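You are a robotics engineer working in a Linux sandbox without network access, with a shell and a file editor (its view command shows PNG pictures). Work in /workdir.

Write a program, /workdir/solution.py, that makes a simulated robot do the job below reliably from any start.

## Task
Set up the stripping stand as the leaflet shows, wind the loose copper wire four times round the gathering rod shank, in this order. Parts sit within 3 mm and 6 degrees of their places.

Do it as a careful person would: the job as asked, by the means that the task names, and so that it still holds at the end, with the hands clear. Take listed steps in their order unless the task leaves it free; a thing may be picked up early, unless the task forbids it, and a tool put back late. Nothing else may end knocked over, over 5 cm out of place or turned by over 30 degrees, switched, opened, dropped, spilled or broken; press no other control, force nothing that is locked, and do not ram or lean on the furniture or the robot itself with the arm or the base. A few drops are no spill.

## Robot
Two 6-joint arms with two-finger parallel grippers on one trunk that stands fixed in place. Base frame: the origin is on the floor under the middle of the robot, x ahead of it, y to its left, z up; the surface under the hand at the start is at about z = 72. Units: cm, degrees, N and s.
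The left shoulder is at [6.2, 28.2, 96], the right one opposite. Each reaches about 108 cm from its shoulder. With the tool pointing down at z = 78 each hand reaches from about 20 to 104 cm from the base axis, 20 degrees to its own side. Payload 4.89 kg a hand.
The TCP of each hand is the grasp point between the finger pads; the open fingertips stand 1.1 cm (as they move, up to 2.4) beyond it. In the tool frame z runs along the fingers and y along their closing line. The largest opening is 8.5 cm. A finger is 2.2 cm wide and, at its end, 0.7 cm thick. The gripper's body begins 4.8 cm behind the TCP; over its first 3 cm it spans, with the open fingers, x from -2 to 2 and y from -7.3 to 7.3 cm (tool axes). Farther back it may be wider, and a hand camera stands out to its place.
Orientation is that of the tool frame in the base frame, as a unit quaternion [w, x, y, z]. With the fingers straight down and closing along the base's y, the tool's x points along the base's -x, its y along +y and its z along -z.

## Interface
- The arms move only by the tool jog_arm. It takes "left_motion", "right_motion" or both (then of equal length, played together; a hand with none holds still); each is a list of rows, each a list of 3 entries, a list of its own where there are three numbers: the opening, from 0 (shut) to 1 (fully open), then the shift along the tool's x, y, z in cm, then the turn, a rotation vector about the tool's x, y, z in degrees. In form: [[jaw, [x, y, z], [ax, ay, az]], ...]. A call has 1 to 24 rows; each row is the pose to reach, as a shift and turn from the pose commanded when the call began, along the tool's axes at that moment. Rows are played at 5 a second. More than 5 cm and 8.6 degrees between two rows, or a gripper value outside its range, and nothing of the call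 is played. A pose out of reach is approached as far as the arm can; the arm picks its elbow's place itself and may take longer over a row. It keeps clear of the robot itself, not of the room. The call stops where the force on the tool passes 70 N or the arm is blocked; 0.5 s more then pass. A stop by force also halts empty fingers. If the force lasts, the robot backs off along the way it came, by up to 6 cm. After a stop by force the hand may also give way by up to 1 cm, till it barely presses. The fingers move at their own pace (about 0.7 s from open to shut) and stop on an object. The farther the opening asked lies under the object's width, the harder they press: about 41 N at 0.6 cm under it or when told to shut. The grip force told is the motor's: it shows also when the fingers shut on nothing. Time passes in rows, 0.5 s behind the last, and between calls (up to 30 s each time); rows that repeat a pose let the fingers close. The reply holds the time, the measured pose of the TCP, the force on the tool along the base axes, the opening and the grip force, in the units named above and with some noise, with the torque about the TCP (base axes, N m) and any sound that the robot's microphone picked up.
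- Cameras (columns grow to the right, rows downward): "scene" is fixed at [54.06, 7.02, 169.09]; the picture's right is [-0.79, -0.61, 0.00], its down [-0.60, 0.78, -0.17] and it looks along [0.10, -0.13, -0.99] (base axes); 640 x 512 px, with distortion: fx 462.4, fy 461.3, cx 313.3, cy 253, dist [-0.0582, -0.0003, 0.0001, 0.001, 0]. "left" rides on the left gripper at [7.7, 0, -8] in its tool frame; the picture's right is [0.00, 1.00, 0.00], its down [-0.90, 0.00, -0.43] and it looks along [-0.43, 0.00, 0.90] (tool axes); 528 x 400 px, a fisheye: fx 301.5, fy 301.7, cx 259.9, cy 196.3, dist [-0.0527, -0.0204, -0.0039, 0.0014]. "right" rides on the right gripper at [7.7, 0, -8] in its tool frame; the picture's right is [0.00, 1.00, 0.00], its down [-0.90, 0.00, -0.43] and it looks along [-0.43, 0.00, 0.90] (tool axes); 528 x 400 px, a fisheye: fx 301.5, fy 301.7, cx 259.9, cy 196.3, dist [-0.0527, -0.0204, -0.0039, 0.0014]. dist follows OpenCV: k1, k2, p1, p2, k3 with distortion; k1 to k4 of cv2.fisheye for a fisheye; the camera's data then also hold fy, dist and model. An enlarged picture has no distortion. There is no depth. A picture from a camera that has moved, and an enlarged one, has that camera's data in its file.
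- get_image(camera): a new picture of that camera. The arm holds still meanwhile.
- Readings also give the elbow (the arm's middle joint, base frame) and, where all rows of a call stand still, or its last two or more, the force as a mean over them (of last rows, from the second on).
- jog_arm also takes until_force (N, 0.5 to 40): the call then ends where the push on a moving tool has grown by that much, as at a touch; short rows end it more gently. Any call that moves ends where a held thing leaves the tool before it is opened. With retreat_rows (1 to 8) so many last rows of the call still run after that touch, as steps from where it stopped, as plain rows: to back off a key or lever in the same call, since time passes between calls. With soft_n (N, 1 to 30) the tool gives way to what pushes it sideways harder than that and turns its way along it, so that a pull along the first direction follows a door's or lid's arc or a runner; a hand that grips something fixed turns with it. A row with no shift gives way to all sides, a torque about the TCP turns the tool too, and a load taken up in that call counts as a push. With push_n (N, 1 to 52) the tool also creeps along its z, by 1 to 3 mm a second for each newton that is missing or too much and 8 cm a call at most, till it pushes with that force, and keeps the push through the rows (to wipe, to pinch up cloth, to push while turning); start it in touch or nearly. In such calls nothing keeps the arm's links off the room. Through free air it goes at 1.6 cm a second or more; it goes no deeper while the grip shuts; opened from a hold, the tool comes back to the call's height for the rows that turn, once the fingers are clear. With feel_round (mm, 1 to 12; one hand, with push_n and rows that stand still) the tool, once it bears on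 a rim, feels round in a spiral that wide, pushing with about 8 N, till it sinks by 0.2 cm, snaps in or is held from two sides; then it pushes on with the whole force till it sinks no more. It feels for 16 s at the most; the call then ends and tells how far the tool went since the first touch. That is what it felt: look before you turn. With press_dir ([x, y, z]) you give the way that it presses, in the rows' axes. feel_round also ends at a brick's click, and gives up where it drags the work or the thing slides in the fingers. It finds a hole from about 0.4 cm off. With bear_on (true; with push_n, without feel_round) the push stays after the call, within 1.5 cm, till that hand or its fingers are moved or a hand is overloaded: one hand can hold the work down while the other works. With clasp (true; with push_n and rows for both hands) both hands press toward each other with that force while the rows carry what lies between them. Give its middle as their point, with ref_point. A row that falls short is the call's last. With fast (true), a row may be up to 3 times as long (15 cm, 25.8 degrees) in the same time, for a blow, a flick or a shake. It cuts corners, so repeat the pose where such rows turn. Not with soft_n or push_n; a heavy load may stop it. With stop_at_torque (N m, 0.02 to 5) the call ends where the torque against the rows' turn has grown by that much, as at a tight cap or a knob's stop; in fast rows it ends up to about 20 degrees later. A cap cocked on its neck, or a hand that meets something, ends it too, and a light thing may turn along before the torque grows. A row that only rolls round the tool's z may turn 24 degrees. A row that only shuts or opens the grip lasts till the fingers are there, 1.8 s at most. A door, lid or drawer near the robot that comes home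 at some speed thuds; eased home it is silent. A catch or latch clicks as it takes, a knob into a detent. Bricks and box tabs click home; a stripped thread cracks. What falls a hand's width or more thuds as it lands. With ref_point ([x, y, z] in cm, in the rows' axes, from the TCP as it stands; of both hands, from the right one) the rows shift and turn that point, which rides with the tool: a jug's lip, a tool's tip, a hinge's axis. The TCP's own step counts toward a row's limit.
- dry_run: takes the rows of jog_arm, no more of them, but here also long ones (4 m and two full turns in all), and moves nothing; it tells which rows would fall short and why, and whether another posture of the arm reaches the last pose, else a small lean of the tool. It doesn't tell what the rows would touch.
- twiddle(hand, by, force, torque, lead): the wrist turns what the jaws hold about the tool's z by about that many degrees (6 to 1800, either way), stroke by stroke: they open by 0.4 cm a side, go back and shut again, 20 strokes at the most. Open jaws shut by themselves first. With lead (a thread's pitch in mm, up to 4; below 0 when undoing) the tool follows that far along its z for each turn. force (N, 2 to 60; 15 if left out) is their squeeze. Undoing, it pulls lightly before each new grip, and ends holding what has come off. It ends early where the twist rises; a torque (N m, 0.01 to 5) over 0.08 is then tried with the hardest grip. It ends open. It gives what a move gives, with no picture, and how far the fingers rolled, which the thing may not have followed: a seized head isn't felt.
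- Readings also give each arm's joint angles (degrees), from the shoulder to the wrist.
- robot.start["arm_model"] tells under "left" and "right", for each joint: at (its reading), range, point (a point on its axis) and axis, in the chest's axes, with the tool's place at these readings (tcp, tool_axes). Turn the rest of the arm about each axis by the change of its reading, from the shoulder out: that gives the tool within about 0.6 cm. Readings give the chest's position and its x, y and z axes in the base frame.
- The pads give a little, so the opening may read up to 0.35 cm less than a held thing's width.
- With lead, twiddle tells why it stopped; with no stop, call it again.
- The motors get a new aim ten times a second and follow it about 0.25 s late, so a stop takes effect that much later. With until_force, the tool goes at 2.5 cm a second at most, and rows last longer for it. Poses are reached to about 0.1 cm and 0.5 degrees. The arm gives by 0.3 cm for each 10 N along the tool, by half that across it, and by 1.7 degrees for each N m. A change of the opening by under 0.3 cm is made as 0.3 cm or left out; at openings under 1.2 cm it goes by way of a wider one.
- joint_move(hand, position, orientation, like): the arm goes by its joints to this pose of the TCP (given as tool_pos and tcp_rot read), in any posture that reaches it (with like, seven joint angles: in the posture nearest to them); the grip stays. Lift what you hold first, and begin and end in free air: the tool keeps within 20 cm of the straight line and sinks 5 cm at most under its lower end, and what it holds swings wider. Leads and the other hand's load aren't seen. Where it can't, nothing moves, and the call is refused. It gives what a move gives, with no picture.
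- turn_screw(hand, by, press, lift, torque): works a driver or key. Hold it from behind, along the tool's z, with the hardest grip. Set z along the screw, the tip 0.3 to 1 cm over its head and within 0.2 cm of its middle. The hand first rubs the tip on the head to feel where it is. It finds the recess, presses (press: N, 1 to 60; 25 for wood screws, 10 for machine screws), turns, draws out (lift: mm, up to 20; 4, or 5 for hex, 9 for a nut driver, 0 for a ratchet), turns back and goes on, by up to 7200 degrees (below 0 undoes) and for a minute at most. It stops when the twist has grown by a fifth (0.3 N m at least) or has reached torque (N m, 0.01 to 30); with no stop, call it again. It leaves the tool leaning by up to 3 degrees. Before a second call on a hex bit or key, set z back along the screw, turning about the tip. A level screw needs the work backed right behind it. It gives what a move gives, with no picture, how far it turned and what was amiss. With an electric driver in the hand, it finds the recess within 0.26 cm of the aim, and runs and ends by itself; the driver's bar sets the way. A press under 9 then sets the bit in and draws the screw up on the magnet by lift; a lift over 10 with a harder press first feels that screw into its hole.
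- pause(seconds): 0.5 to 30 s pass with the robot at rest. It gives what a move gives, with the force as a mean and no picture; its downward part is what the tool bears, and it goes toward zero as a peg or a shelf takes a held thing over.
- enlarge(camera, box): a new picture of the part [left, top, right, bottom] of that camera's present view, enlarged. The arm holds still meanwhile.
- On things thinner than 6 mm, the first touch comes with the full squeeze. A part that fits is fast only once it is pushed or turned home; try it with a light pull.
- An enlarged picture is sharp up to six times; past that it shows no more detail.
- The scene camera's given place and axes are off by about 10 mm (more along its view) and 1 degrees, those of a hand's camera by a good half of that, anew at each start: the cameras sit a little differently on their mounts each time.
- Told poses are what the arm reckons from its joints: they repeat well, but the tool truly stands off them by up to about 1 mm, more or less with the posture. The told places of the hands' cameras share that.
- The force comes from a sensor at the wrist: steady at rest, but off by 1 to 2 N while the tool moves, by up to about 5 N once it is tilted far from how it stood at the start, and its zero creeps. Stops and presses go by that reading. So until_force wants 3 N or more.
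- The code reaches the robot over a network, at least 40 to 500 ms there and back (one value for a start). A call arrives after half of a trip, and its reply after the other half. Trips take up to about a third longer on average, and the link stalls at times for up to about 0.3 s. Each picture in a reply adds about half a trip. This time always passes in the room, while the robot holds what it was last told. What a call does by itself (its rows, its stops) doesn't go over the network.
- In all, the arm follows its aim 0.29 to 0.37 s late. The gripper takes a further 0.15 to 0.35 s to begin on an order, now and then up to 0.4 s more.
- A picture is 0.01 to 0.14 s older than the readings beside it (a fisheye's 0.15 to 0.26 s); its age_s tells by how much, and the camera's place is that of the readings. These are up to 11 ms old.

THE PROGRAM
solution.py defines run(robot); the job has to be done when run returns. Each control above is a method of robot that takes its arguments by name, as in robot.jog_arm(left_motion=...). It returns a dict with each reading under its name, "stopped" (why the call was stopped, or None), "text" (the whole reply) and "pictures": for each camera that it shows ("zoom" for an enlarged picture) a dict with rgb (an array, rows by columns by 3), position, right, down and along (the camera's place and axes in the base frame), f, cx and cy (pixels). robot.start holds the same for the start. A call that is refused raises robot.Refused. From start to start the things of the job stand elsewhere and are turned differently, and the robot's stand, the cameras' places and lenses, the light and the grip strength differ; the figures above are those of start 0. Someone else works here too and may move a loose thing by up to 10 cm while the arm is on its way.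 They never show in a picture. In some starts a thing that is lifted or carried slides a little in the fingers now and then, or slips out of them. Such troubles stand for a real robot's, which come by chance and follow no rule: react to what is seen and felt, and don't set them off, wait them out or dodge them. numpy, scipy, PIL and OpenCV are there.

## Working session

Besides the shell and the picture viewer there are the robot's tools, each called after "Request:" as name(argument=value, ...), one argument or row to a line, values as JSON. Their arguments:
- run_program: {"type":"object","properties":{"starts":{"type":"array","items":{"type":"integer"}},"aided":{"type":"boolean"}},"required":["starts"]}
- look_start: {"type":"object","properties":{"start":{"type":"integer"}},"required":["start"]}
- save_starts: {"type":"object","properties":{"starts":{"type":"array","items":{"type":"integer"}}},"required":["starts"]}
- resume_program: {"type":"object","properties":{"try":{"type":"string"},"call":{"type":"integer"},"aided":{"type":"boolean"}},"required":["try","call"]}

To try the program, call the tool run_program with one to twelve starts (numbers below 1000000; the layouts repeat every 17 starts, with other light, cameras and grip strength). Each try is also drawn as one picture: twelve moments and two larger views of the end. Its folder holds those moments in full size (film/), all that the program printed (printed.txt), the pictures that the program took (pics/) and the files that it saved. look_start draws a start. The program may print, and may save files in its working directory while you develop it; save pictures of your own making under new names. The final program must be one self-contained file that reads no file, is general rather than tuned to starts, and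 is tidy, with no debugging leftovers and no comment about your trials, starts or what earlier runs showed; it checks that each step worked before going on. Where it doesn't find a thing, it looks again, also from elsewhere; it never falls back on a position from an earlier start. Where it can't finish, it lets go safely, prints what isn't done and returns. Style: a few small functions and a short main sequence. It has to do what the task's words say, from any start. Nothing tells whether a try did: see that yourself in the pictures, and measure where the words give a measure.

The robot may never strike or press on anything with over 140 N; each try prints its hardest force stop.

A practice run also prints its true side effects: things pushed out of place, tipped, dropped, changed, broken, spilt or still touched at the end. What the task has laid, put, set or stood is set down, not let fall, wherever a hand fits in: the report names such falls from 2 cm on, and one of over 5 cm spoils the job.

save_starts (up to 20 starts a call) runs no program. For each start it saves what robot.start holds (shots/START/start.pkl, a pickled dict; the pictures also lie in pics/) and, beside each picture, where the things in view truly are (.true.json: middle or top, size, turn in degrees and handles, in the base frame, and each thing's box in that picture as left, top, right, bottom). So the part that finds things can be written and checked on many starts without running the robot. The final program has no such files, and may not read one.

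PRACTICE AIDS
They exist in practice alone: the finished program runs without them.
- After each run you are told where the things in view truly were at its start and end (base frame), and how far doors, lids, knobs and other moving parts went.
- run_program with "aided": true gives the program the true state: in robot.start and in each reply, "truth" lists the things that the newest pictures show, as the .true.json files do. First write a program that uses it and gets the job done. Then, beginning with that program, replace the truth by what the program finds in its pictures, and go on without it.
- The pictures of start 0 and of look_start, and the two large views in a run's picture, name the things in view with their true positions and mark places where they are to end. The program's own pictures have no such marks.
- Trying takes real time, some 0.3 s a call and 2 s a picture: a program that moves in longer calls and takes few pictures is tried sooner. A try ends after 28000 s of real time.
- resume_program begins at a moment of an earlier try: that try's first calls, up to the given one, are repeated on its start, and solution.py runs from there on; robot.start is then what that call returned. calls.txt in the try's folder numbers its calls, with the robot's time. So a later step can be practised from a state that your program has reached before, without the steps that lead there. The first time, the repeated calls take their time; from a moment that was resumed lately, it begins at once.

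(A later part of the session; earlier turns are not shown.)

Request:
run_program(
  starts=[34,38,40,42,45,49],
  aided=true,
)

```text
start 34: the program ran to its end; ended at 738 s after 284 calls; force stops 0; side effects: none; picture: runs/032_start34/film.png
truly, at the start (base frame, cm): stand fork middle [70.8, -25.5, 77.2], turned -56.0 degrees; stand fork middle [73.6, -29.6, 77.2], turned -56.0 degrees; gathering rod middle [86.5, 11.1, 80.5], turned -105.0 degrees; scorched armature middle [70.3, 22.6, 73.8], turned -63.0 degrees; loose copper wire middle [68.3, 22.3, 73.4]; gathering rod shank top [86.5, 11.1, 80.5], turned 180.0 degrees; rod block middle [86.5, 11.1, 73.4], turned -105.0 degrees; slotted block middle [72.2, -27.6, 73.1], turned -56.0 degrees
truly, at the end (base frame, cm): stand fork middle [77.3, 0.8, 77.0], turned -90.0 degrees; stand fork middle [77.3, -10.9, 77.0], turned -90.0 degrees; gathering rod middle [69.0, -4.0, 80.6], turned -116.0 degrees; scorched armature middle [77.4, -4.6, 79.6], turned -90.0 degrees; loose copper wire middle [74.6, -4.1, 80.8]; gathering rod shank top [69.0, -4.0, 80.6], turned 7.0 degrees; slotted block middle [72.2, -27.6, 73.1], turned -56.0 degrees
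[84|220]    ! stopped in row 5 (left hand): the held thing left the tool; the commanded pose is now the measured one []
Trouble: the left arm was stopped on its way.
[166|424] * seen 0.10,-0.01 0.12,0.00 -0.02,0.00 0.13,0.06 true 0.03,-0.01 0.13,-0.03
[166|424] * trace29 len 18.5 sweep -18..-280 tip [ 1.2  7.  -2.4]
[172|454] * drawn start -269 loose 9.5 -> [-269.    16.7] [-0.1, -1.2, 0.2]
[214|556] * seen 0.06,0.06 0.13,-0.14 0.23,0.23 0.00,-0.29 true 0.23,0.29 0.03,-0.33
[244|630] * seen 0.09,-0.01 0.11,0.01 0.30,0.11 0.03,-0.04 true 0.33,0.09 0.13,-0.13
[273|699] * seen 0.07,-0.03 0.07,-0.02 0.18,-0.01 0.05,-0.04 true 0.23,-0.01 0.13,-0.13
[273|699] * trace39 len 3.0 sweep -1602..-1592 tip [-2.8 -1.5  5. ]
The stand is set up and the wire is wound.
[284|738] end real 668s pictures 90

start 38: the program ran to its end; ended at 662 s after 238 calls; force stops 0; side effects: none; picture: runs/032_start38/film.png
truly, at the start (base frame, cm): stand fork middle [88.3, -21.6, 77.2], turned -121.0 degrees; stand fork middle [85.7, -25.9, 77.2], turned -121.0 degrees; gathering rod middle [93.2, 23.4, 80.5], turned -78.0 degrees; scorched armature middle [74.2, 19.4, 73.8], turned -141.0 degrees; loose copper wire middle [73.5, 21.3, 73.4]; gathering rod shank top [93.2, 23.4, 80.5], turned -69.0 degrees; rod block middle [93.2, 23.4, 73.4], turned -78.0 degrees
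truly, at the end (base frame, cm): stand fork middle [87.3, -5.9, 77.0], turned -90.0 degrees; stand fork middle [87.3, 5.8, 77.0], turned -90.0 degrees; gathering rod middle [78.9, 1.0, 80.6], turned -75.0 degrees; scorched armature middle [87.3, 0.4, 79.6], turned -90.0 degrees; loose copper wire middle [84.5, 0.8, 80.7]; gathering rod shank top [78.9, 1.0, 80.6], turned 2.0 degrees
[145|393] * seen 0.04,-0.02 0.11,-0.02 -0.00,-0.01 -0.02,-0.10 true 0.00,0.03 0.00,-0.16
[145|393] * trace25 len 18.25 sweep -22..-280 tip [ 1.2  6.7 -3. ]
[152|427] * drawn start -272 loose 10.3 -> [-272.3   16.6] [-1.6, -2.8, -0.5]
[195|536] * seen 0.00,0.08 0.09,-0.17 0.26,0.24 0.11,-0.25 true 0.20,0.33 0.20,-0.26
[227|621] * seen 0.06,-0.02 0.06,-0.02 0.10,-0.02 -0.03,-0.03 true 0.10,0.03 0.00,-0.06
[227|621] * trace34 len 5.0 sweep -1582..-1608 tip [-1.8 -0.4  6.5]
The stand is set up and the wire is wound.
[238|662] end real 610s pictures 74

start 40: the program ran to its end; ended at 781 s after 331 calls; force stops 0; side effects: none; picture: runs/032_start40/film.png
truly, at the start (base frame, cm): stand fork middle [59.1, -19.2, 77.2], turned -58.0 degrees; stand fork middle [61.7, -23.4, 77.2], turned -58.0 degrees; gathering rod middle [83.2, 17.9, 80.5], turned -80.0 degrees; scorched armature middle [67.5, 17.2, 73.8], turned 21.0 degrees; loose copper wire middle [67.5, 17.5, 73.9]; gathering rod shank top [83.2, 17.9, 80.5], turned -76.0 degrees; slotted block middle [60.4, -21.3, 73.1], turned -58.0 degrees; rod block middle [83.2, 17.9, 73.4], turned -80.0 degrees
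truly, at the end (base frame, cm): stand fork middle [77.3, 5.9, 77.0], turned -90.0 degrees; stand fork middle [77.3, -5.9, 77.0], turned -90.0 degrees; gathering rod middle [68.8, 1.0, 80.5], turned -93.0 degrees; scorched armature middle [77.3, 0.4, 79.6], turned -90.0 degrees; loose copper wire middle [74.6, 0.6, 80.0]; gathering rod shank top [68.8, 1.0, 80.5], turned 90.0 degrees; slotted block middle [60.4, -21.3, 73.1], turned -58.0 degrees
[143|339] * seen 0.03,-0.09 0.11,-0.03 0.01,0.03 -0.05,0.04 true 0.02,0.00 0.03,0.02
[143|339] * trace25 len 15.5 sweep -30..39 tip [ 7.8  6.2 -0.3]
[150|370] * drawn start 50 loose 4.1 -> [200.   14.2] [0.5, 0.4, -0.2]
Trouble: the wire is not in the fingers.
[201|478] * seen 0.10,0.10 0.09,-0.01 0.22,-0.25 -0.17,-0.15 true 0.22,-0.30 -0.07,-0.18
[231|545] * seen 0.08,-0.02 0.12,0.03 0.41,0.02 -0.13,-0.05 true 0.42,0.00 -0.07,-0.08
[260|607] * seen 0.08,-0.04 0.08,0.03 0.19,-0.09 -0.14,-0.06 true 0.22,-0.10 -0.07,-0.08
[260|607] * trace36 len 7.0 sweep 1452..1438 tip [ 6.7 -0.2  7.2]
[266|628] * drawn start 1435 loose 3.7 -> [1435.    6.] [-0.5, 0.7, -0.4]
[291|682] * seen 0.11,0.00 0.12,0.01 0.02,-0.27 0.01,-0.07 true 0.02,-0.30 0.13,-0.08
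[320|745] * seen 0.11,0.01 0.08,0.01 -0.01,0.03 -0.11,-0.09 true 0.02,0.00 0.03,-0.08
[320|745] * trace39 len 6.0 sweep 1570..1606 tip [-2.9  0.7  6. ]
The stand is set up and the wire is wound.
[331|781] end real 763s pictures 106

start 42: the program ran to its end; ended at 628 s after 266 calls; force stops 0; side effects: none; picture: runs/032_start42/film.png
truly, at the start (base frame, cm): stand fork middle [75.3, -26.9, 77.2], turned -65.0 degrees; stand fork middle [77.4, -31.4, 77.2], turned -65.0 degrees; gathering rod middle [82.4, 14.1, 80.5], turned -86.0 degrees; scorched armature middle [70.7, 11.6, 73.8], turned -75.0 degrees; loose copper wire middle [68.6, 11.7, 73.4]; gathering rod shank top [82.4, 14.1, 80.5], turned -88.0 degrees; slotted block middle [76.3, -29.1, 73.1], turned -65.0 degrees; rod block middle [82.4, 14.1, 73.4], turned -86.0 degrees
truly, at the end (base frame, cm): stand fork middle [77.3, -4.2, 77.0], turned -90.0 degrees; stand fork middle [77.3, -15.9, 77.0], turned -90.0 degrees; gathering rod middle [68.8, -9.1, 80.6], turned -92.0 degrees; scorched armature middle [77.3, -9.6, 79.6], turned -90.0 degrees; loose copper wire middle [74.6, -9.1, 80.7]; gathering rod shank top [68.8, -9.1, 80.6], turned -18.0 degrees; slotted block middle [76.3, -29.1, 73.1], turned -65.0 degrees
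[148|338] * seen 0.14,-0.05 0.10,0.04 0.01,0.03 -0.06,-0.00 true 0.05,0.04 0.05,-0.03
[148|338] * trace29 len 18.25 sweep -20..-279 tip [ 1.   6.9 -2.8]
[154|365] * drawn start -274 loose 10.9 -> [-274.1   16.6] [0.4, -2.7, -0.5]
[196|460] * seen 0.09,0.10 0.13,-0.14 0.28,0.25 0.04,-0.27 true 0.25,0.34 0.05,-0.33
[226|528] * seen 0.12,-0.03 0.10,0.01 0.31,0.04 0.01,-0.05 true 0.35,0.04 0.05,-0.13
[255|592] * seen 0.10,-0.01 0.11,0.02 0.04,-0.07 0.03,-0.06 true 0.05,-0.06 0.05,-0.13
[255|592] * trace39 len 3.75 sweep -1580..-1596 tip [-2.4 -1.1  5.8]
The stand is set up and the wire is wound.
[266|628] end real 591s pictures 87

start 45: the program ran to its end; ended at 662 s after 246 calls; force stops 0; side effects: none; picture: runs/032_start45/film.png
truly, at the start (base frame, cm): stand fork middle [75.4, -22.7, 77.2], turned -101.0 degrees; stand fork middle [74.5, -27.6, 77.2], turned -101.0 degrees; gathering rod middle [95.1, 20.4, 80.5], turned -88.0 degrees; scorched armature middle [74.5, 11.9, 73.8], turned 48.0 degrees; loose copper wire middle [72.4, 10.3, 73.6]; gathering rod shank top [95.1, 20.4, 80.5], turned -88.0 degrees; slotted block middle [75.0, -25.2, 73.1], turned -101.0 degrees
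truly, at the end (base frame, cm): stand fork middle [87.2, 1.0, 77.0], turned -90.0 degrees; stand fork middle [87.3, -10.9, 77.0], turned -90.0 degrees; gathering rod middle [79.3, -4.1, 81.1], turned -106.0 degrees; scorched armature middle [87.0, -4.7, 79.6], turned -90.0 degrees; loose copper wire middle [83.6, -4.3, 80.2]; gathering rod shank top [79.3, -4.1, 81.1], turned -11.0 degrees; slotted block middle [75.1, -25.3, 73.1], turned -106.0 degrees
Trouble: the armature lay awkwardly and had to be moved first.
[166|444] * seen 0.00,-0.03 0.08,-0.06 0.02,0.01 -0.04,-0.01 true -0.02,0.02 -0.02,0.00
[166|444] * trace27 len 18.25 sweep 1..54 tip [ 7.1  9.9 -1.4]
[174|479] * drawn start 59 loose 11.5 -> [200.   14.7] [0.6, -0.7, -1.7]
Trouble: the wire is not in the fingers.
[225|603] * seen -0.08,0.12 0.00,-0.09 0.47,-0.06 -0.32,-0.17 true 0.48,-0.08 -0.32,-0.20
Trouble: there is no room to take the armature.
in persist
    return step(bench)
  File "solution.py", line 1083, in set_up_and_wind
    wind(bench)
    ~~~~^^^^^^^
  File "solution.py", line 1183, in wind
    if LOG['winds'] > 2: raise SystemError('dev: enough')
                         ^^^^^^^^^^^^^^^^^^^^^^^^^^^^^^^^
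SystemError: dev: enough

[246|661] end real 622s pictures 80

start 49: the program ran to its end; ended at 554 s after 235 calls; force stops 0; side effects: none; picture: runs/032_start49/film.png
truly, at the start (base frame, cm): stand fork middle [76.1, -17.4, 77.2], turned -117.0 degrees; stand fork middle [73.8, -21.8, 77.2], turned -117.0 degrees; gathering rod middle [84.0, 23.2, 80.5], turned -95.0 degrees; scorched armature middle [75.8, 21.8, 73.8], turned -85.0 degrees; loose copper wire middle [73.9, 22.3, 73.4]; gathering rod shank top [84.0, 23.2, 80.5], turned 180.0 degrees; slotted block middle [75.0, -19.6, 73.1], turned -117.0 degrees; rod block middle [84.0, 23.2, 73.4], turned -95.0 degrees; leaflet middle [100.2, -1.8, 85.3], turned -89.0 degrees
truly, at the end (base frame, cm): stand fork middle [77.3, 6.0, 77.0], turned -90.0 degrees; stand fork middle [77.3, -5.9, 77.0], turned -90.0 degrees; gathering rod middle [69.0, 1.0, 80.6], turned -100.0 degrees; scorched armature middle [77.5, 0.3, 79.6], turned -90.0 degrees; loose copper wire middle [74.5, 0.8, 80.9]; gathering rod shank top [69.0, 1.0, 80.6], turned 1.0 degrees; slotted block middle [75.0, -19.6, 73.1], turned -117.0 degrees
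[147|337] * seen 0.06,0.01 0.12,-0.02 -0.00,-0.04 0.03,-0.12 true 0.01,-0.15 0.11,-0.17
[147|337] * trace27 len 18.5 sweep -21..-281 tip [ 1.3  6.8 -2.7]
[153|366] * drawn start -268 loose 9.5 -> [-267.9   16.7] [0.2, -1.4, -0.1]
[195|458] * seen 0.08,0.13 0.12,-0.05 0.23,0.32 0.11,-0.17 true 0.21,0.25 0.21,-0.17
[224|519] * seen 0.11,0.13 0.13,-0.03 0.20,-0.04 0.15,-0.16 true 0.21,-0.05 0.21,-0.17
[224|519] * trace36 len 3.0 sweep -1601..-1593 tip [-3.  -1.5  5.4]
The stand is set up and the wire is wound.
[235|554] end real 547s pictures 76
```

```bash
cd /workdir && ls && cat build.sh && wc -l src/*.py && cat src/p1.py
```

```text
build.sh
cal0.py
core.py
dev.sh
dev_survey.py
devlib.py
devw.sh
ed.py
exp.py
expc.py
harness.py
lib0.py
main.py
mont.py
pics
runs
shots
solution.py
src
src_v5
start0
t1.py
t2.py
t3.py
t4.py
t5.py
t6.py
t7.py
t8.py
t9.py
th.py
th2.py
tmp
ts.py
ts2.py
tt.py
tv.py
tw.py
tw2.py
tx.py
#!/bin/sh
# build.sh [extra files...]: main.py from the parts, solution.py with the harness
cd /workdir; cat src/p[1-9].py > main.py; cp main.py core.py; cat main.py "$@" > solution.py; python3 -c "import ast;ast.parse(open('solution.py').read())"; wc -l main.py
  159 src/p1.py
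  174 src/p2.py
  164 src/p3.py
  390 src/p4.py
  187 src/p5.py
   35 src/p9.py
 1109 total
"""Sets up the stripping stand and winds the armature's loose wire round the gathering rod.

Lengths are in cm and angles in degrees. A pose is a 4x4 matrix, in the base frame unless
said otherwise. A thing's own frame lies in its middle, with z along its upright or its axle.
"""
import contextlib
import functools
import itertools

import cv2
import numpy as np
from numpy.linalg import inv, norm
from scipy.optimize import least_squares
from scipy.sparse.csgraph import dijkstra
from scipy.spatial.transform import Rotation

TABLE = 72.0
X, Y, Z = np.eye(3)
RANDOM = np.random.default_rng(0)


class Trouble(Exception):
    """A step did not work out."""


# ---------------------------------------------------------------- geometry

def pose(place=(0, 0, 0), turn=(0, 0, 0)):
    """The pose, or the poses, with this place and this rotation vector."""
    place, turn = np.broadcast_arrays(np.asarray(place, float), np.asarray(turn, float))
    frame = np.zeros(place.shape[:-1] + (4, 4))
    axes = Rotation.from_rotvec(np.radians(turn).reshape(-1, 3)).as_matrix()
    frame[..., :3, :3] = axes.reshape(place.shape + (3,))
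    frame[..., :3, 3], frame[..., 3, 3] = place, 1
    return frame


def turned(axis, angle):
    return pose(turn=np.multiply.outer(angle, axis))


def raised(frame, height):
    return pose(np.multiply.outer(height, Z)) @ frame


def place_of(frame):
    return frame[..., :3, 3]


def turn_of(frame):
    return Rotation.from_matrix(frame[..., :3, :3]).as_rotvec(degrees=True)


def transform(frame, points):
    return points @ frame[..., :3, :3].swapaxes(-1, -2) + frame[..., None, :3, 3]


def unit(vectors):
    return vectors / (norm(vectors, axis=-1, keepdims=True) + 1e-9)


def heading(angle):
    return np.stack([np.cos(np.radians(angle)), np.sin(np.radians(angle)), 0 * angle], -1)


def bearing(vectors):
    return np.degrees(np.arctan2(vectors[..., 1], vectors[..., 0]))


def wrapped(angle):
    return (angle + 180) % 360 - 180


def grid(*ticks):
    return np.stack(np.meshgrid(*ticks, indexing="ij"), -1).reshape(-1, len(ticks))


def filled(frame, half, step=1.0):
    """Points that fill a box."""
    return transform(frame, grid(*[np.linspace(-h, h, int(2 * h / step) + 2) for h in half]))


def gaps(points, boxes):
    """How far each point is from the nearest of the boxes, each a pose and half sizes."""
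    nearest = np.full(points.shape[:-1], 99.0)
    for frame, half in boxes:
        beyond = np.abs(transform(inv(frame), points)) - half
        nearest = np.minimum(nearest, norm(np.maximum(beyond, 0), axis=-1) + np.minimum(beyond.max(-1), 0))
    return nearest


def clearance(points, boxes):
    return gaps(points, boxes).min()


# ---------------------------------------------------------------- the things

WHOLE = (-99, 99)  # a span of z that takes in all of a thing


class Kind:
    """A sort of thing: its size, samples of its outline, and how it shows in a picture.

    Each of its tints weighs the step in log colour across the outline, any_tint the step's size.
    rests lists the heights, tilts and rolls at which it may stand or lie, the usual one first.
    marks are pairs of points that differ by a tint. A round thing has a profile of (z, radius),
    and may have bands of (z, radius, tint) where its colour changes along the axle.
    standing is the span of z that shows while its foot is in a socket. grip is the z at which
    it is taken, and slack how much wider than the thing the fingers open for that.
    """

    def __init__(self, name, half, tints, rests, marks=(), profile=None, bands=(),
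                 any_tint=0.0, grip=0.0, slack=1.1):
        self.name, self.half, self.rests, self.any_tint = name, np.array(half), rests, any_tint
        self.tints, self.marks, self.grip, self.slack = np.array(tints).T, np.array(marks), grip, slack
        self.bands = np.array([np.hstack(band) for band in bands])
        self.standing = (2.1 - half[2], 99) if name in ("fork", "rod") else WHOLE
        core = self.half if profile is None else [profile[0][1]] * 2 + [half[2]]
        edges = []
        for axis, size in zip((X, Y, Z), core):
            if axis[2] and profile is not None:
                edges += [[*axis, *axis * z, 0, 0, 0, radius] for z, radius in profile]
            else:
                spread = np.linspace(-0.75, 0.75, int(np.clip(1.7 * size, 2, 7))) * size
                edges += [[*axis, *axis * at, *core, 0] for at in spread]
        edges = np.concatenate([edges, np.multiply(edges, [-1] * 3 + [1] * 7)])
        self.axis, self.base, self.core, self.radius = np.split(edges, [3, 6, 9], axis=1)


BRIGHT, RED, GREEN, YELLOW = np.array([(0.5, 0.5, 0.5), (2.5, 0, -2.5), (-3.5, 3.5, 0), (1, 3, -4)])
BOARD = Kind("board", (8, 11, 1.4), [RED], [(1.4, 0, 0)],
             marks=[[(x, y + 2, 1.4), (x, y, 1.4), BRIGHT]
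                    for x, y in ((3.5, 5.85), (3.5, -5.85), (-5, 1))])
FORK_BLOCK = Kind("fork block", (5, 3, 1.1), [YELLOW], [(1.1, 0, 0)])
ROD_BLOCK = Kind("rod block", (3.5, 3.5, 1.4), [YELLOW], [(1.4, 0, 0)])
FORK = Kind("fork", (1.3, 0.4, 4.2), [GREEN],
            [(5.2, 0, 0), (4.2, 0, 0), (0.4, 90, 90), (3.2, 90, 90), (1.3, 90, 0), (4.1, 90, 0),
             (2.0, 70, 90), (2.0, 110, 90)],
            marks=[[(x, 0, z), (0, 0, z), GREEN] for x in (-1, 1) for z in (3.0, 3.7)], grip=1.5)
ROD = Kind("rod", (0.5, 0.5, 7.75), [(-2, -0.5, 0.5), -RED],
           [(8.55, 0, 0), (0.5, 90, 0), (3.3, 90, 0), (2.2, 77, 0), (5.5, 68, 0)],
           profile=[(z, 0.5) for z in np.linspace(-7.2, 7.2, 13)], grip=4.2)
ARMATURE = Kind("armature", (1.8, 1.8, 7.75), [(-0.1, -0.3, -0.3)],
                [(1.8, 90, 0), (4.6, 90, 0), (7.6, 90, 0), (3.4, 75, 0), (3.4, 105, 0),
                 (6.3, 66, 0), (6.3, 114, 0), (8.5, 45, 0), (8.5, 135, 0)],
                profile=[(-7.4, 0.35), (-6.9, 0.35), (-6.2, 0.4), (-5.4, 0.55), (-4.6, 0.72),
                         (-3.8, 1.25), (-3.3, 1.55), (-2.6, 1.75), (-1.5, 1.65), (0.3, 1.65),
                         (1.8, 1.75), (2.7, 1.6), (3.2, 1.4), (4.2, 1.15), (5.0, 1.1), (5.7, 1.15),
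                         (6.4, 0.53), (6.8, 0.53), (7.4, 0.33)],
                marks=[[-0.6 * Z, 4.7 * Z, RED], [-5.1 * Z, 5.1 * Z, BRIGHT], [-5.1 * Z, -3.7 * Z, BRIGHT]],
                bands=[(-5.75, 0.45, YELLOW), (-4.2, 0.8, -BRIGHT), (-3.03, 1.7, -RED), (-2.11, 1.7, RED),
                       (1.21, 1.7, -RED), (2.41, 1.7, RED), (6.07, 0.55, BRIGHT), (7.04, 0.45, -YELLOW)],
                any_tint=0.8, slack=2.0)

# Places in the board's frame; its x points from the rod's hole toward the forks.
SCREWS = grid((-6.5, 6.5), (-9.5, 9.5), (1.48,))
FORK_SEATS = pose([(3.5, 5.85, 3.6), (3.5, -5.85, 3.6)])
ROD_SEAT = pose((-5, 1, 7.15))
ARMATURE_SEAT = pose((3.5, 0.52, 6.2), 90 * X) @ turned(Z, -90)
```

```bash
cd /workdir && cat src/p4.py
```

```text
# ---------------------------------------------------------------- the bench

class Thing:
    """A thing on the bench. A part has a seat; once it is to be moved, it also has an aim,
    a hold (the tool's pose in its own frame) and its width between the fingers."""

    def __init__(self, kind, frame=None, seat=None):
        self.kind, self.pose, self.seat, self.seated = kind, frame, seat, False
        self.aim, self.hold, self.width = None, None, None

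    @property
    def offset(self):
        return norm(place_of(self.pose - self.seat)[:2])


class Bench:
    """The two hands, and what is known of the things in front of them."""

    def __init__(self, robot):
        readings = dict(robot.start)
        self.hands = [Hand(robot, name, readings) for name in ("left", "right")]
        self.board, self.blocks, self.parts = None, [], []
        self.surveys, self.sweep = 0, 0.0

    def other(self, hand):
        return self.hands[hand is self.hands[0]]

    def boxes(self, but=None):
        if not self.blocks:
            return [(pose((80, 0, TABLE)), (40, 60, 17))]
        things = [Thing(BOARD, self.board), *self.blocks, *self.parts]
        return [TABLE_BOX] + [(thing.pose, thing.kind.half) for thing in things
                              if thing is not but and thing.pose is not None]

    def park(self, *hands):
        for hand in hands or self.hands:
            home = tool((50, 36 * hand.side, 104), -20 * hand.side)
            if norm(place_of(hand.pose - home)) > 1:
                hand.travel(home, self.boxes())

    def views(self, hand, target, size, directions, distance=28):
        """Pictures of the target from each (azimuth, pitch), as mirrored to this hand's side."""
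        self.park(self.other(hand))
        views = []
        for azimuth, pitch in directions:
            frame = hand.vantage(target, azimuth * hand.side, pitch, distance, self.boxes())
            if frame is not None:
                hand.travel(frame, self.boxes(), jaw=8.5)
                views.append(hand.look(target, size))
        if not views:
            raise Trouble(f"the {hand.name} camera has no free place to look from")
        return views

    def overview(self):
        """Wide pictures of the whole table, from other places each time."""
        self.surveys += 1
        shift = 20 * np.sin(2.0 * (self.surveys - 1))
        return [view for hand in self.hands for y, direction in ((20, (140, 62)), (-2, (175, 70)))
                for view in self.views(hand, np.array([80 - abs(shift) / 2, y * hand.side, 74]), 32,
                                       [np.add(direction, (shift, 0))], 52)]


def find_board(bench):
    """Finds the board, measures it and the cameras' mounts by its screws, and lists the parts."""
    wide = bench.overview()
    board, score = search(BOARD, wide)
    if score < 0.3:
        raise Trouble("the board was not found")
    close = [view for hand in bench.hands[::-1]
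             for view in bench.views(hand, place_of(board), 15, [(230, 66), (160, 52), (90, 62)], 30)]
    board, mounts = calibrate(close, board)
    twins = board @ turned(Z, [0, 180])
    bench.board = board = twins[np.argmax(sum(match(BOARD, twins, view, 0.2) for view in close))]
    for eye in bench.hands:
        eye.mount = mounts[eye.name]
    for view in wide:
        view.mount = mounts[view.camera]
    seats = zip((FORK, FORK, ROD, ARMATURE), (*FORK_SEATS, ROD_SEAT, ARMATURE_SEAT))
    bench.parts = [Thing(kind, None, board @ seat) for kind, seat in seats]
    survey(bench, wide)


def occupied(bench, part):
    """The boxes in which the middle of this part cannot lie."""
    return [(bench.board, BOARD.half + 0.2)] + [
        (other.pose, other.kind.half + 1.5 * (other.kind is part.kind)) for other in bench.parts
        if other is not part and other.pose is not None]


def survey(bench, views):
    """Notes where the blocks and the parts that are not yet seated are."""
    bench.blocks = [Thing(kind, search(kind, views)[0]) for kind in (FORK_BLOCK, ROD_BLOCK)]
    homes = {FORK: bench.blocks[0].pose @ pose([(2.5, 0, 4.1), (-2.5, 0, 4.1)], 90 * Z),
             ROD: [bench.blocks[1].pose @ pose(7.15 * Z)], ARMATURE: []}
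    loose = [part for part in bench.parts if not part.seated]
    for part in loose:
        part.pose = None
    for part in loose:
        found, score = search(part.kind, views, hints=[*homes[part.kind], part.seat],
                              taken=occupied(bench, part))
        part.pose = found if score > 0.25 else None


def locate(bench, part):
    """Measures a loose part from close by."""
    if part.pose is None:
        raise Trouble(f"the {part.kind.name} was not found")
    target = place_of(part.pose)
    hand = bench.hands[int(target[1] < bench.board[1, 3])]
    views = bench.views(hand, target, 13, [(115, 55), (200, 58)])
    found, score = search(part.kind, views, target, 4, [part.pose], occupied(bench, part))
    if score < 0.4:
        raise Trouble(f"the {part.kind.name} is not where it was seen")
    part.pose = found


# ---------------------------------------------------------------- seating the parts

HOVER = 4.4  # how high over its seat a part is lined up
CREEP = 0.22  # how far off its seat a part may be left
SLACK_ROLL = -12  # of the armature, so that its wire does not pull the rod over
STAND_MIDDLE = pose((-2, 1.5, 5))
ALL_ROUND = [(180, 82), (130, 62), (75, 66), (205, 50)]


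def holds(part):
    """Tool poses in a part's frame that grip it, with their widths and how unwelcome each is."""
    kind = part.kind
    rolls = range(0, 360, 90 if kind is FORK else 15)
    tilts = range(60 * (kind is ARMATURE), 121, 6)
    depths = (1.4,) if kind is ARMATURE else (1.6, 0.8, 0.3, 0, -0.2, -0.4, -0.6)
    roll, tilt, flip, depth = grid(rolls, tilts, (0, 180), depths).T
    width = 2 * kind.half[(roll % 180 == 0).astype(int)]
    grip = kind.half[2] if kind is ROD and part.seated else kind.grip  # over the coil
    frames = pose(grip * Z) @ turned(Z, roll) @ turned(Y, tilt) @ DOWN @ turned(Z, flip)
    by_edges = width > 2 * kind.half[1]
    return frames @ raised(pose(), depth - fingertip(width)), width, 3 * (depths[0] - depth) + 4 * by_edges


def twins(part):
    """The turns after which a part fits its aim as well, and how unwelcome each is."""
    rolls = {FORK: [0, 180], ROD: range(0, 360, 10), ARMATURE: range(-60, 61, 4)}[part.kind]
    rolls = np.array([0] if part.seated else rolls)
    return turned(Z, rolls), (rolls / 15) ** 2 * (part.kind is ARMATURE)


def fits(bench, part, frame, margin):
    """Whether the hand, open for the part or shut on it, can come down to the pose."""
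    wide = transform(raised(frame, [0, 2.5, 5]), hand_points(part.width + part.kind.slack))
    shut = transform(frame, hand_points(part.width))
    return all(clearance(body, bench.boxes(but=part)) > margin for body in (shut, wide))


def placing(bench, hand, part, spare=0.0):
    """The easiest free tool pose that has the held part at its aim, if there is one."""
    turns, price = twins(part)
    frames = part.aim @ turns @ part.hold
    efforts = hand.effort(frames, spare) + price
    for i in np.argsort(efforts)[:min(12, np.isfinite(efforts).sum())]:
        if fits(bench, part, frames[i], 0.1 + 0.5 * spare):
            return frames[i]
    return None


def plan(bench, part, aim):
    """Chooses the hold and the hand, if any, with which the part is best brought to the aim."""
    frames, widths, drawback = holds(part)
    turns, price = twins(part)
    part.aim, options = aim, []
    for hand in bench.hands:
        placings = (hand.effort((aim @ turns)[:, None] @ frames).T + price).min(1)
        for lying in part.pose @ turned(X, [0, 180] if part.kind is ROD else [0]):
            efforts = hand.effort(lying @ frames) + placings + drawback
            options += [(efforts[i], hand, lying, frames[i], widths[i])
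                        for i in np.flatnonzero(np.isfinite(efforts))]
    for _, hand, part.pose, part.hold, part.width in sorted(options, key=lambda option: option[0]):
        if fits(bench, part, part.pose @ part.hold, 0.1) and placing(bench, hand, part, 1) is not None:
            return hand
    return None


def post_watcher(bench, hand, part):
    """Brings the other hand, clear of this arm's work, to where it sees the seat from the side."""
    watcher, target = bench.other(hand), place_of(part.seat) + 2 * Z
    own = bearing(place_of(hand.pose @ CAMERA) - target)
    azimuth = max(watcher.side * np.array([85, 110, 135]), key=lambda a: abs(heading(a - own)[1]))
    arm = pose(place_of(part.seat) + (0, 40 * hand.side, 0)), (80, 49, 80)
    boxes = [arm] + bench.boxes(but=part) + hand_boxes(hand.pose, 5)
    frame = watcher.vantage(target, azimuth, 40, 32, boxes)
    if frame is None:
        raise Trouble("the other hand has no free place to watch from")
    watcher.travel(frame, bench.boxes(but=part), jaw=8.5)


def take(bench, hand, part):
    """Looks once more from above the part, then grips it."""
    hand.travel(raised(part.pose @ part.hold, 7), bench.boxes(), jaw=8.5)
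    view = hand.look(place_of(part.pose), 9)
    if refine(part.kind, part.pose, [view], (0.1, 0.1, 0.05, 1, 1, 1))[1][0] < 0.3:
        raise Trouble(f"the {part.kind.name} has been moved")
    hand.grip(part.width + part.kind.slack)
    if hand.feel(part.pose @ part.hold, force=8, step=0.5) > 0.4:
        raise Trouble(f"something is in the way of the {part.kind.name}")
    hand.grip(max(part.width - 1.2, 0))
    check_grip(hand, part)


def in_grip(hand, part):
    return -0.55 < hand.opening - part.width < 0.4


def check_grip(hand, part):
    if not in_grip(hand, part):
        raise Trouble(f"the {part.kind.name} is not in the fingers")


def measure_hold(bench, hand, part):
    """Measures the hold with both cameras; the part may have slid or swung in the grip."""
    guess = hand.pose @ inv(part.hold)
    views = [register(eye.look(place_of(guess) - 2 * Z, 12), bench.board) for eye in bench.hands]
    span = WHOLE if part.kind is ARMATURE else (-99, -0.5)
    found = [refine(part.kind, guess, views, spread, hand.pose, span)
             for spread in ((0.2, 0.1, 0.4, 0, 2, 0), (0.6, 0.1, 1.2, 0, 18, 0))]
    held, scores = max(found, key=lambda fit: fit[1].sum())
    if scores.mean() < 0.25:
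        raise Trouble(f"the {part.kind.name} was not seen in the hand")
    part.hold = inv(held) @ hand.pose


def hover(part, goal):
    """Where a part is measured before it goes down; the rod stands aside from its dark hole."""
    return pose((goal[:3, 0] + goal[:3, 1]) * (1.8, 1.8, 0) * (part.kind is ROD) + HOVER * Z) @ goal


def carry(bench, hand, part, goal):
    """The armature goes high, so that its loose wire passes over the rod."""
    hand.move(raised(hand.pose, 3), step=1)
    hand.travel(goal, bench.boxes(but=part), filled(inv(part.hold), part.kind.half),
                floor=(TABLE + 22) * (part.kind is ARMATURE), step=2.5)


def lower(bench, hand, part, goal):
    """Lowers the part to the goal, and feels for the socket if it lands on the rim."""
    past_fork = pose(0.28 * bench.board[:3, 1] * (part.kind is ARMATURE))
    hand.move(past_fork @ raised(goal, HOVER - 1), step=1.5)
    hand.feel(past_fork @ raised(goal, 0.5), goal, raised(goal, -1.2))
    if hand.pose[2, 3] > goal[2, 3] + 1.4 and goal[2, 2] < -0.9 and part.kind is not ARMATURE:
        hand.play([hand.pose], push_n=8, feel_round=3, press_dir=(-hand.pose[2, :3]).tolist())
    check_grip(hand, part)
    return -0.9 < hand.pose[2, 3] - goal[2, 3] < 0.45


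def insert(bench, hand, part):
    """Carries the held part over its seat, lines it up by eye, and lowers it until it sits."""
    goal = placing(bench, hand, part)
    carry(bench, hand, part, hover(part, goal))
    post_watcher(bench, hand, part)
    for attempt in range(8):
        check_grip(hand, part)
        measure_hold(bench, hand, part)
        aimed, goal = goal, placing(bench, hand, part)
        if goal is None:
            raise Trouble(f"the {part.kind.name} has swung too far in the grip")
        aside = pose(0.12 * heading(137.5 * attempt) * (attempt > 1))
        lined_up = norm(place_of(goal - aimed)) < 0.7 and norm(turn_of(inv(aimed) @ goal)) < 5
        if lined_up and lower(bench, hand, part, aside @ goal):
            return
        hand.move(raised(hand.pose, max(goal[2, 3] + HOVER - hand.pose[2, 3], 0)), hover(part, goal), step=1.5)
    raise Trouble(f"the {part.kind.name} did not go into its seat")


def reseat(bench, hand, part):
    """Lifts a seated part a little, so that the forks stand up again, and sets it back true."""
    goal = placing(bench, hand, part)
    hand.move(raised(hand.pose, 0.8), raised(goal, 0.8), step=0.3)
    hand.feel(raised(goal, -0.5))


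def set_down(bench, hand, part, goal=None):
    """Sets the held part down at its aim or with the tool at the goal, else on what is under it."""
    goal = placing(bench, hand, part) if goal is None else goal
    with contextlib.suppress(Trouble):
        bench.park(bench.other(hand))
        carry(bench, hand, part, hand.within_reach(raised(goal, HOVER)))
    if in_grip(hand, part):
        hand.feel(raised(hand.pose, TABLE - hand.pose[2, 3]), force=8, step=0.5)


def release(hand, part):
    hand.grip(part.width + part.kind.slack)
    hand.move(hand.within_reach(raised(hand.pose, 7)), step=2)


def bring(bench, hand, part, deliver):
    """Takes the part and delivers it to its aim. If that fails, the part is put back."""
    bench.park(bench.other(hand))
    try:
        take(bench, hand, part)
        deliver(bench, hand, part)
    except Trouble:
        if in_grip(hand, part):
            set_down(bench, hand, part, part.pose @ part.hold)
        raise
    finally:
        release(hand, part)


def drag(bench, part):
    """Presses shut fingers on a lying part, and draws it away from what it lies against."""
    def room(shift):
        scraping = min(clearance(body + shift / 3, boxes), clearance(body + shift, boxes), 0)
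        return min(clearance(body + shift, boxes), 4) + 3 * scraping - 0.2 * shift[0]

    boxes, body = bench.boxes(but=part)[1:], filled(raised(part.pose, 0.2), part.kind.half)
    shift = max(7 * heading(np.arange(0, 360, 15)), key=room)
    hand = bench.hands[int(part.pose[1, 3] < bench.board[1, 3])]
    top = place_of(part.pose) + (abs(part.pose[2, :2]) @ part.kind.half[:2] + fingertip(0)) * Z
    frames = [hand.within_reach(tool(top + aside * shift, yaw), fingertip(0))
              for aside in (0, 0.07, 0.14) for yaw in range(-90, 91, 15)]
    frame = max(frames, key=lambda at: min(clearance(transform(at, hand_points(0)), boxes), 0.1))
    bench.park(bench.other(hand))
    hand.travel(raised(frame, 4), bench.boxes(), jaw=0)
    hand.feel(raised(frame, -1.5), force=4)
    hand.play(hand.between(hand.pose, pose(shift) @ hand.pose, step=0.4), push_n=6)
    hand.move(hand.within_reach(raised(hand.pose, 7)), step=2)


def rearrange(bench, part):
    """Gets a part that lies awkwardly to a free spot beside the board, its top toward the robot."""
    spots = transform(bench.board, grid((-9, -6, -3), np.r_[-29:-17:2, 19:31:2], [0]))
    spot = spots[gaps(spots, bench.boxes(but=part)[1:]).argmax()] + part.kind.half[0] * Z
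    axle = part.pose[:3, 2]
    level = turned(Y, np.degrees(np.arcsin(axle[2]))) @ turned(Z, -bearing(axle))
    level = level @ pose(-place_of(part.pose)) @ part.pose
    for yaw in (180, 225, 135, 270, 90):
        hand = plan(bench, part, pose(spot, yaw * Z) @ level)
        if hand:
            return bring(bench, hand, part, set_down)
    drag(bench, part)


def close_views(bench, directions, middle):
    return [register(view, bench.board) for hand in bench.hands
            for view in bench.views(hand, middle, 13, directions)]


def inspect(bench, parts, directions):
    """Measures parts at their seats, and notes whether they sit there; gives back the views."""
    views = close_views(bench, directions, place_of(bench.board @ STAND_MIDDLE))
    for part in parts:
        found, scores = refine(part.kind, part.seat, views, (0.3, 0.3, 0.3, 3, 3, 3), span=part.kind.standing)
        offset = place_of(found - part.seat)
        part.seated = scores.mean() > 0.3 and norm(offset[:2]) < 0.8 and offset[2] < 0.5
        part.pose = raised(found, -offset[2]) if part.seated else part.pose
    return views


def seat(bench, part):
    """Takes a part from wherever it is and sets it into its seat, unless it has fallen into it."""
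    locate(bench, part)
    if norm(part.pose[:3, 2:] - part.seat[:3, 2:], axis=0) @ (4, 1) > 0.9:
        hand = plan(bench, part, part.seat)
        if hand is None:
            rearrange(bench, part)
            raise Trouble(f"the {part.kind.name} lay awkwardly and had to be moved first")
        bring(bench, hand, part, insert)
    part.pose = part.seat
    inspect(bench, [part], [(135, 50)])
    if not part.seated:
        raise Trouble(f"the {part.kind.name} does not sit in its seat")


def true_up(bench):
    """Looks at the stand from all round and corrects what has crept; gives back the last views."""
    *forks, rod, armature = bench.parts
    for _ in range(4):
        views = inspect(bench, bench.parts, ALL_ROUND)
        if not all(part.seated for part in bench.parts):
            raise Trouble("a part has left its seat")
        crept = [part for part in (armature, *forks, rod) if part.offset > CREEP]
        if not crept:
            break
        part, slack = (rod, 0) if crept[0] is rod else (armature, SLACK_ROLL)
        hand = plan(bench, part, part.seat @ turned(Z, slack))
        if hand is None:
            raise Trouble(f"there is no room to take the {part.kind.name}")
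        bring(bench, hand, part, reseat)
    return views
```

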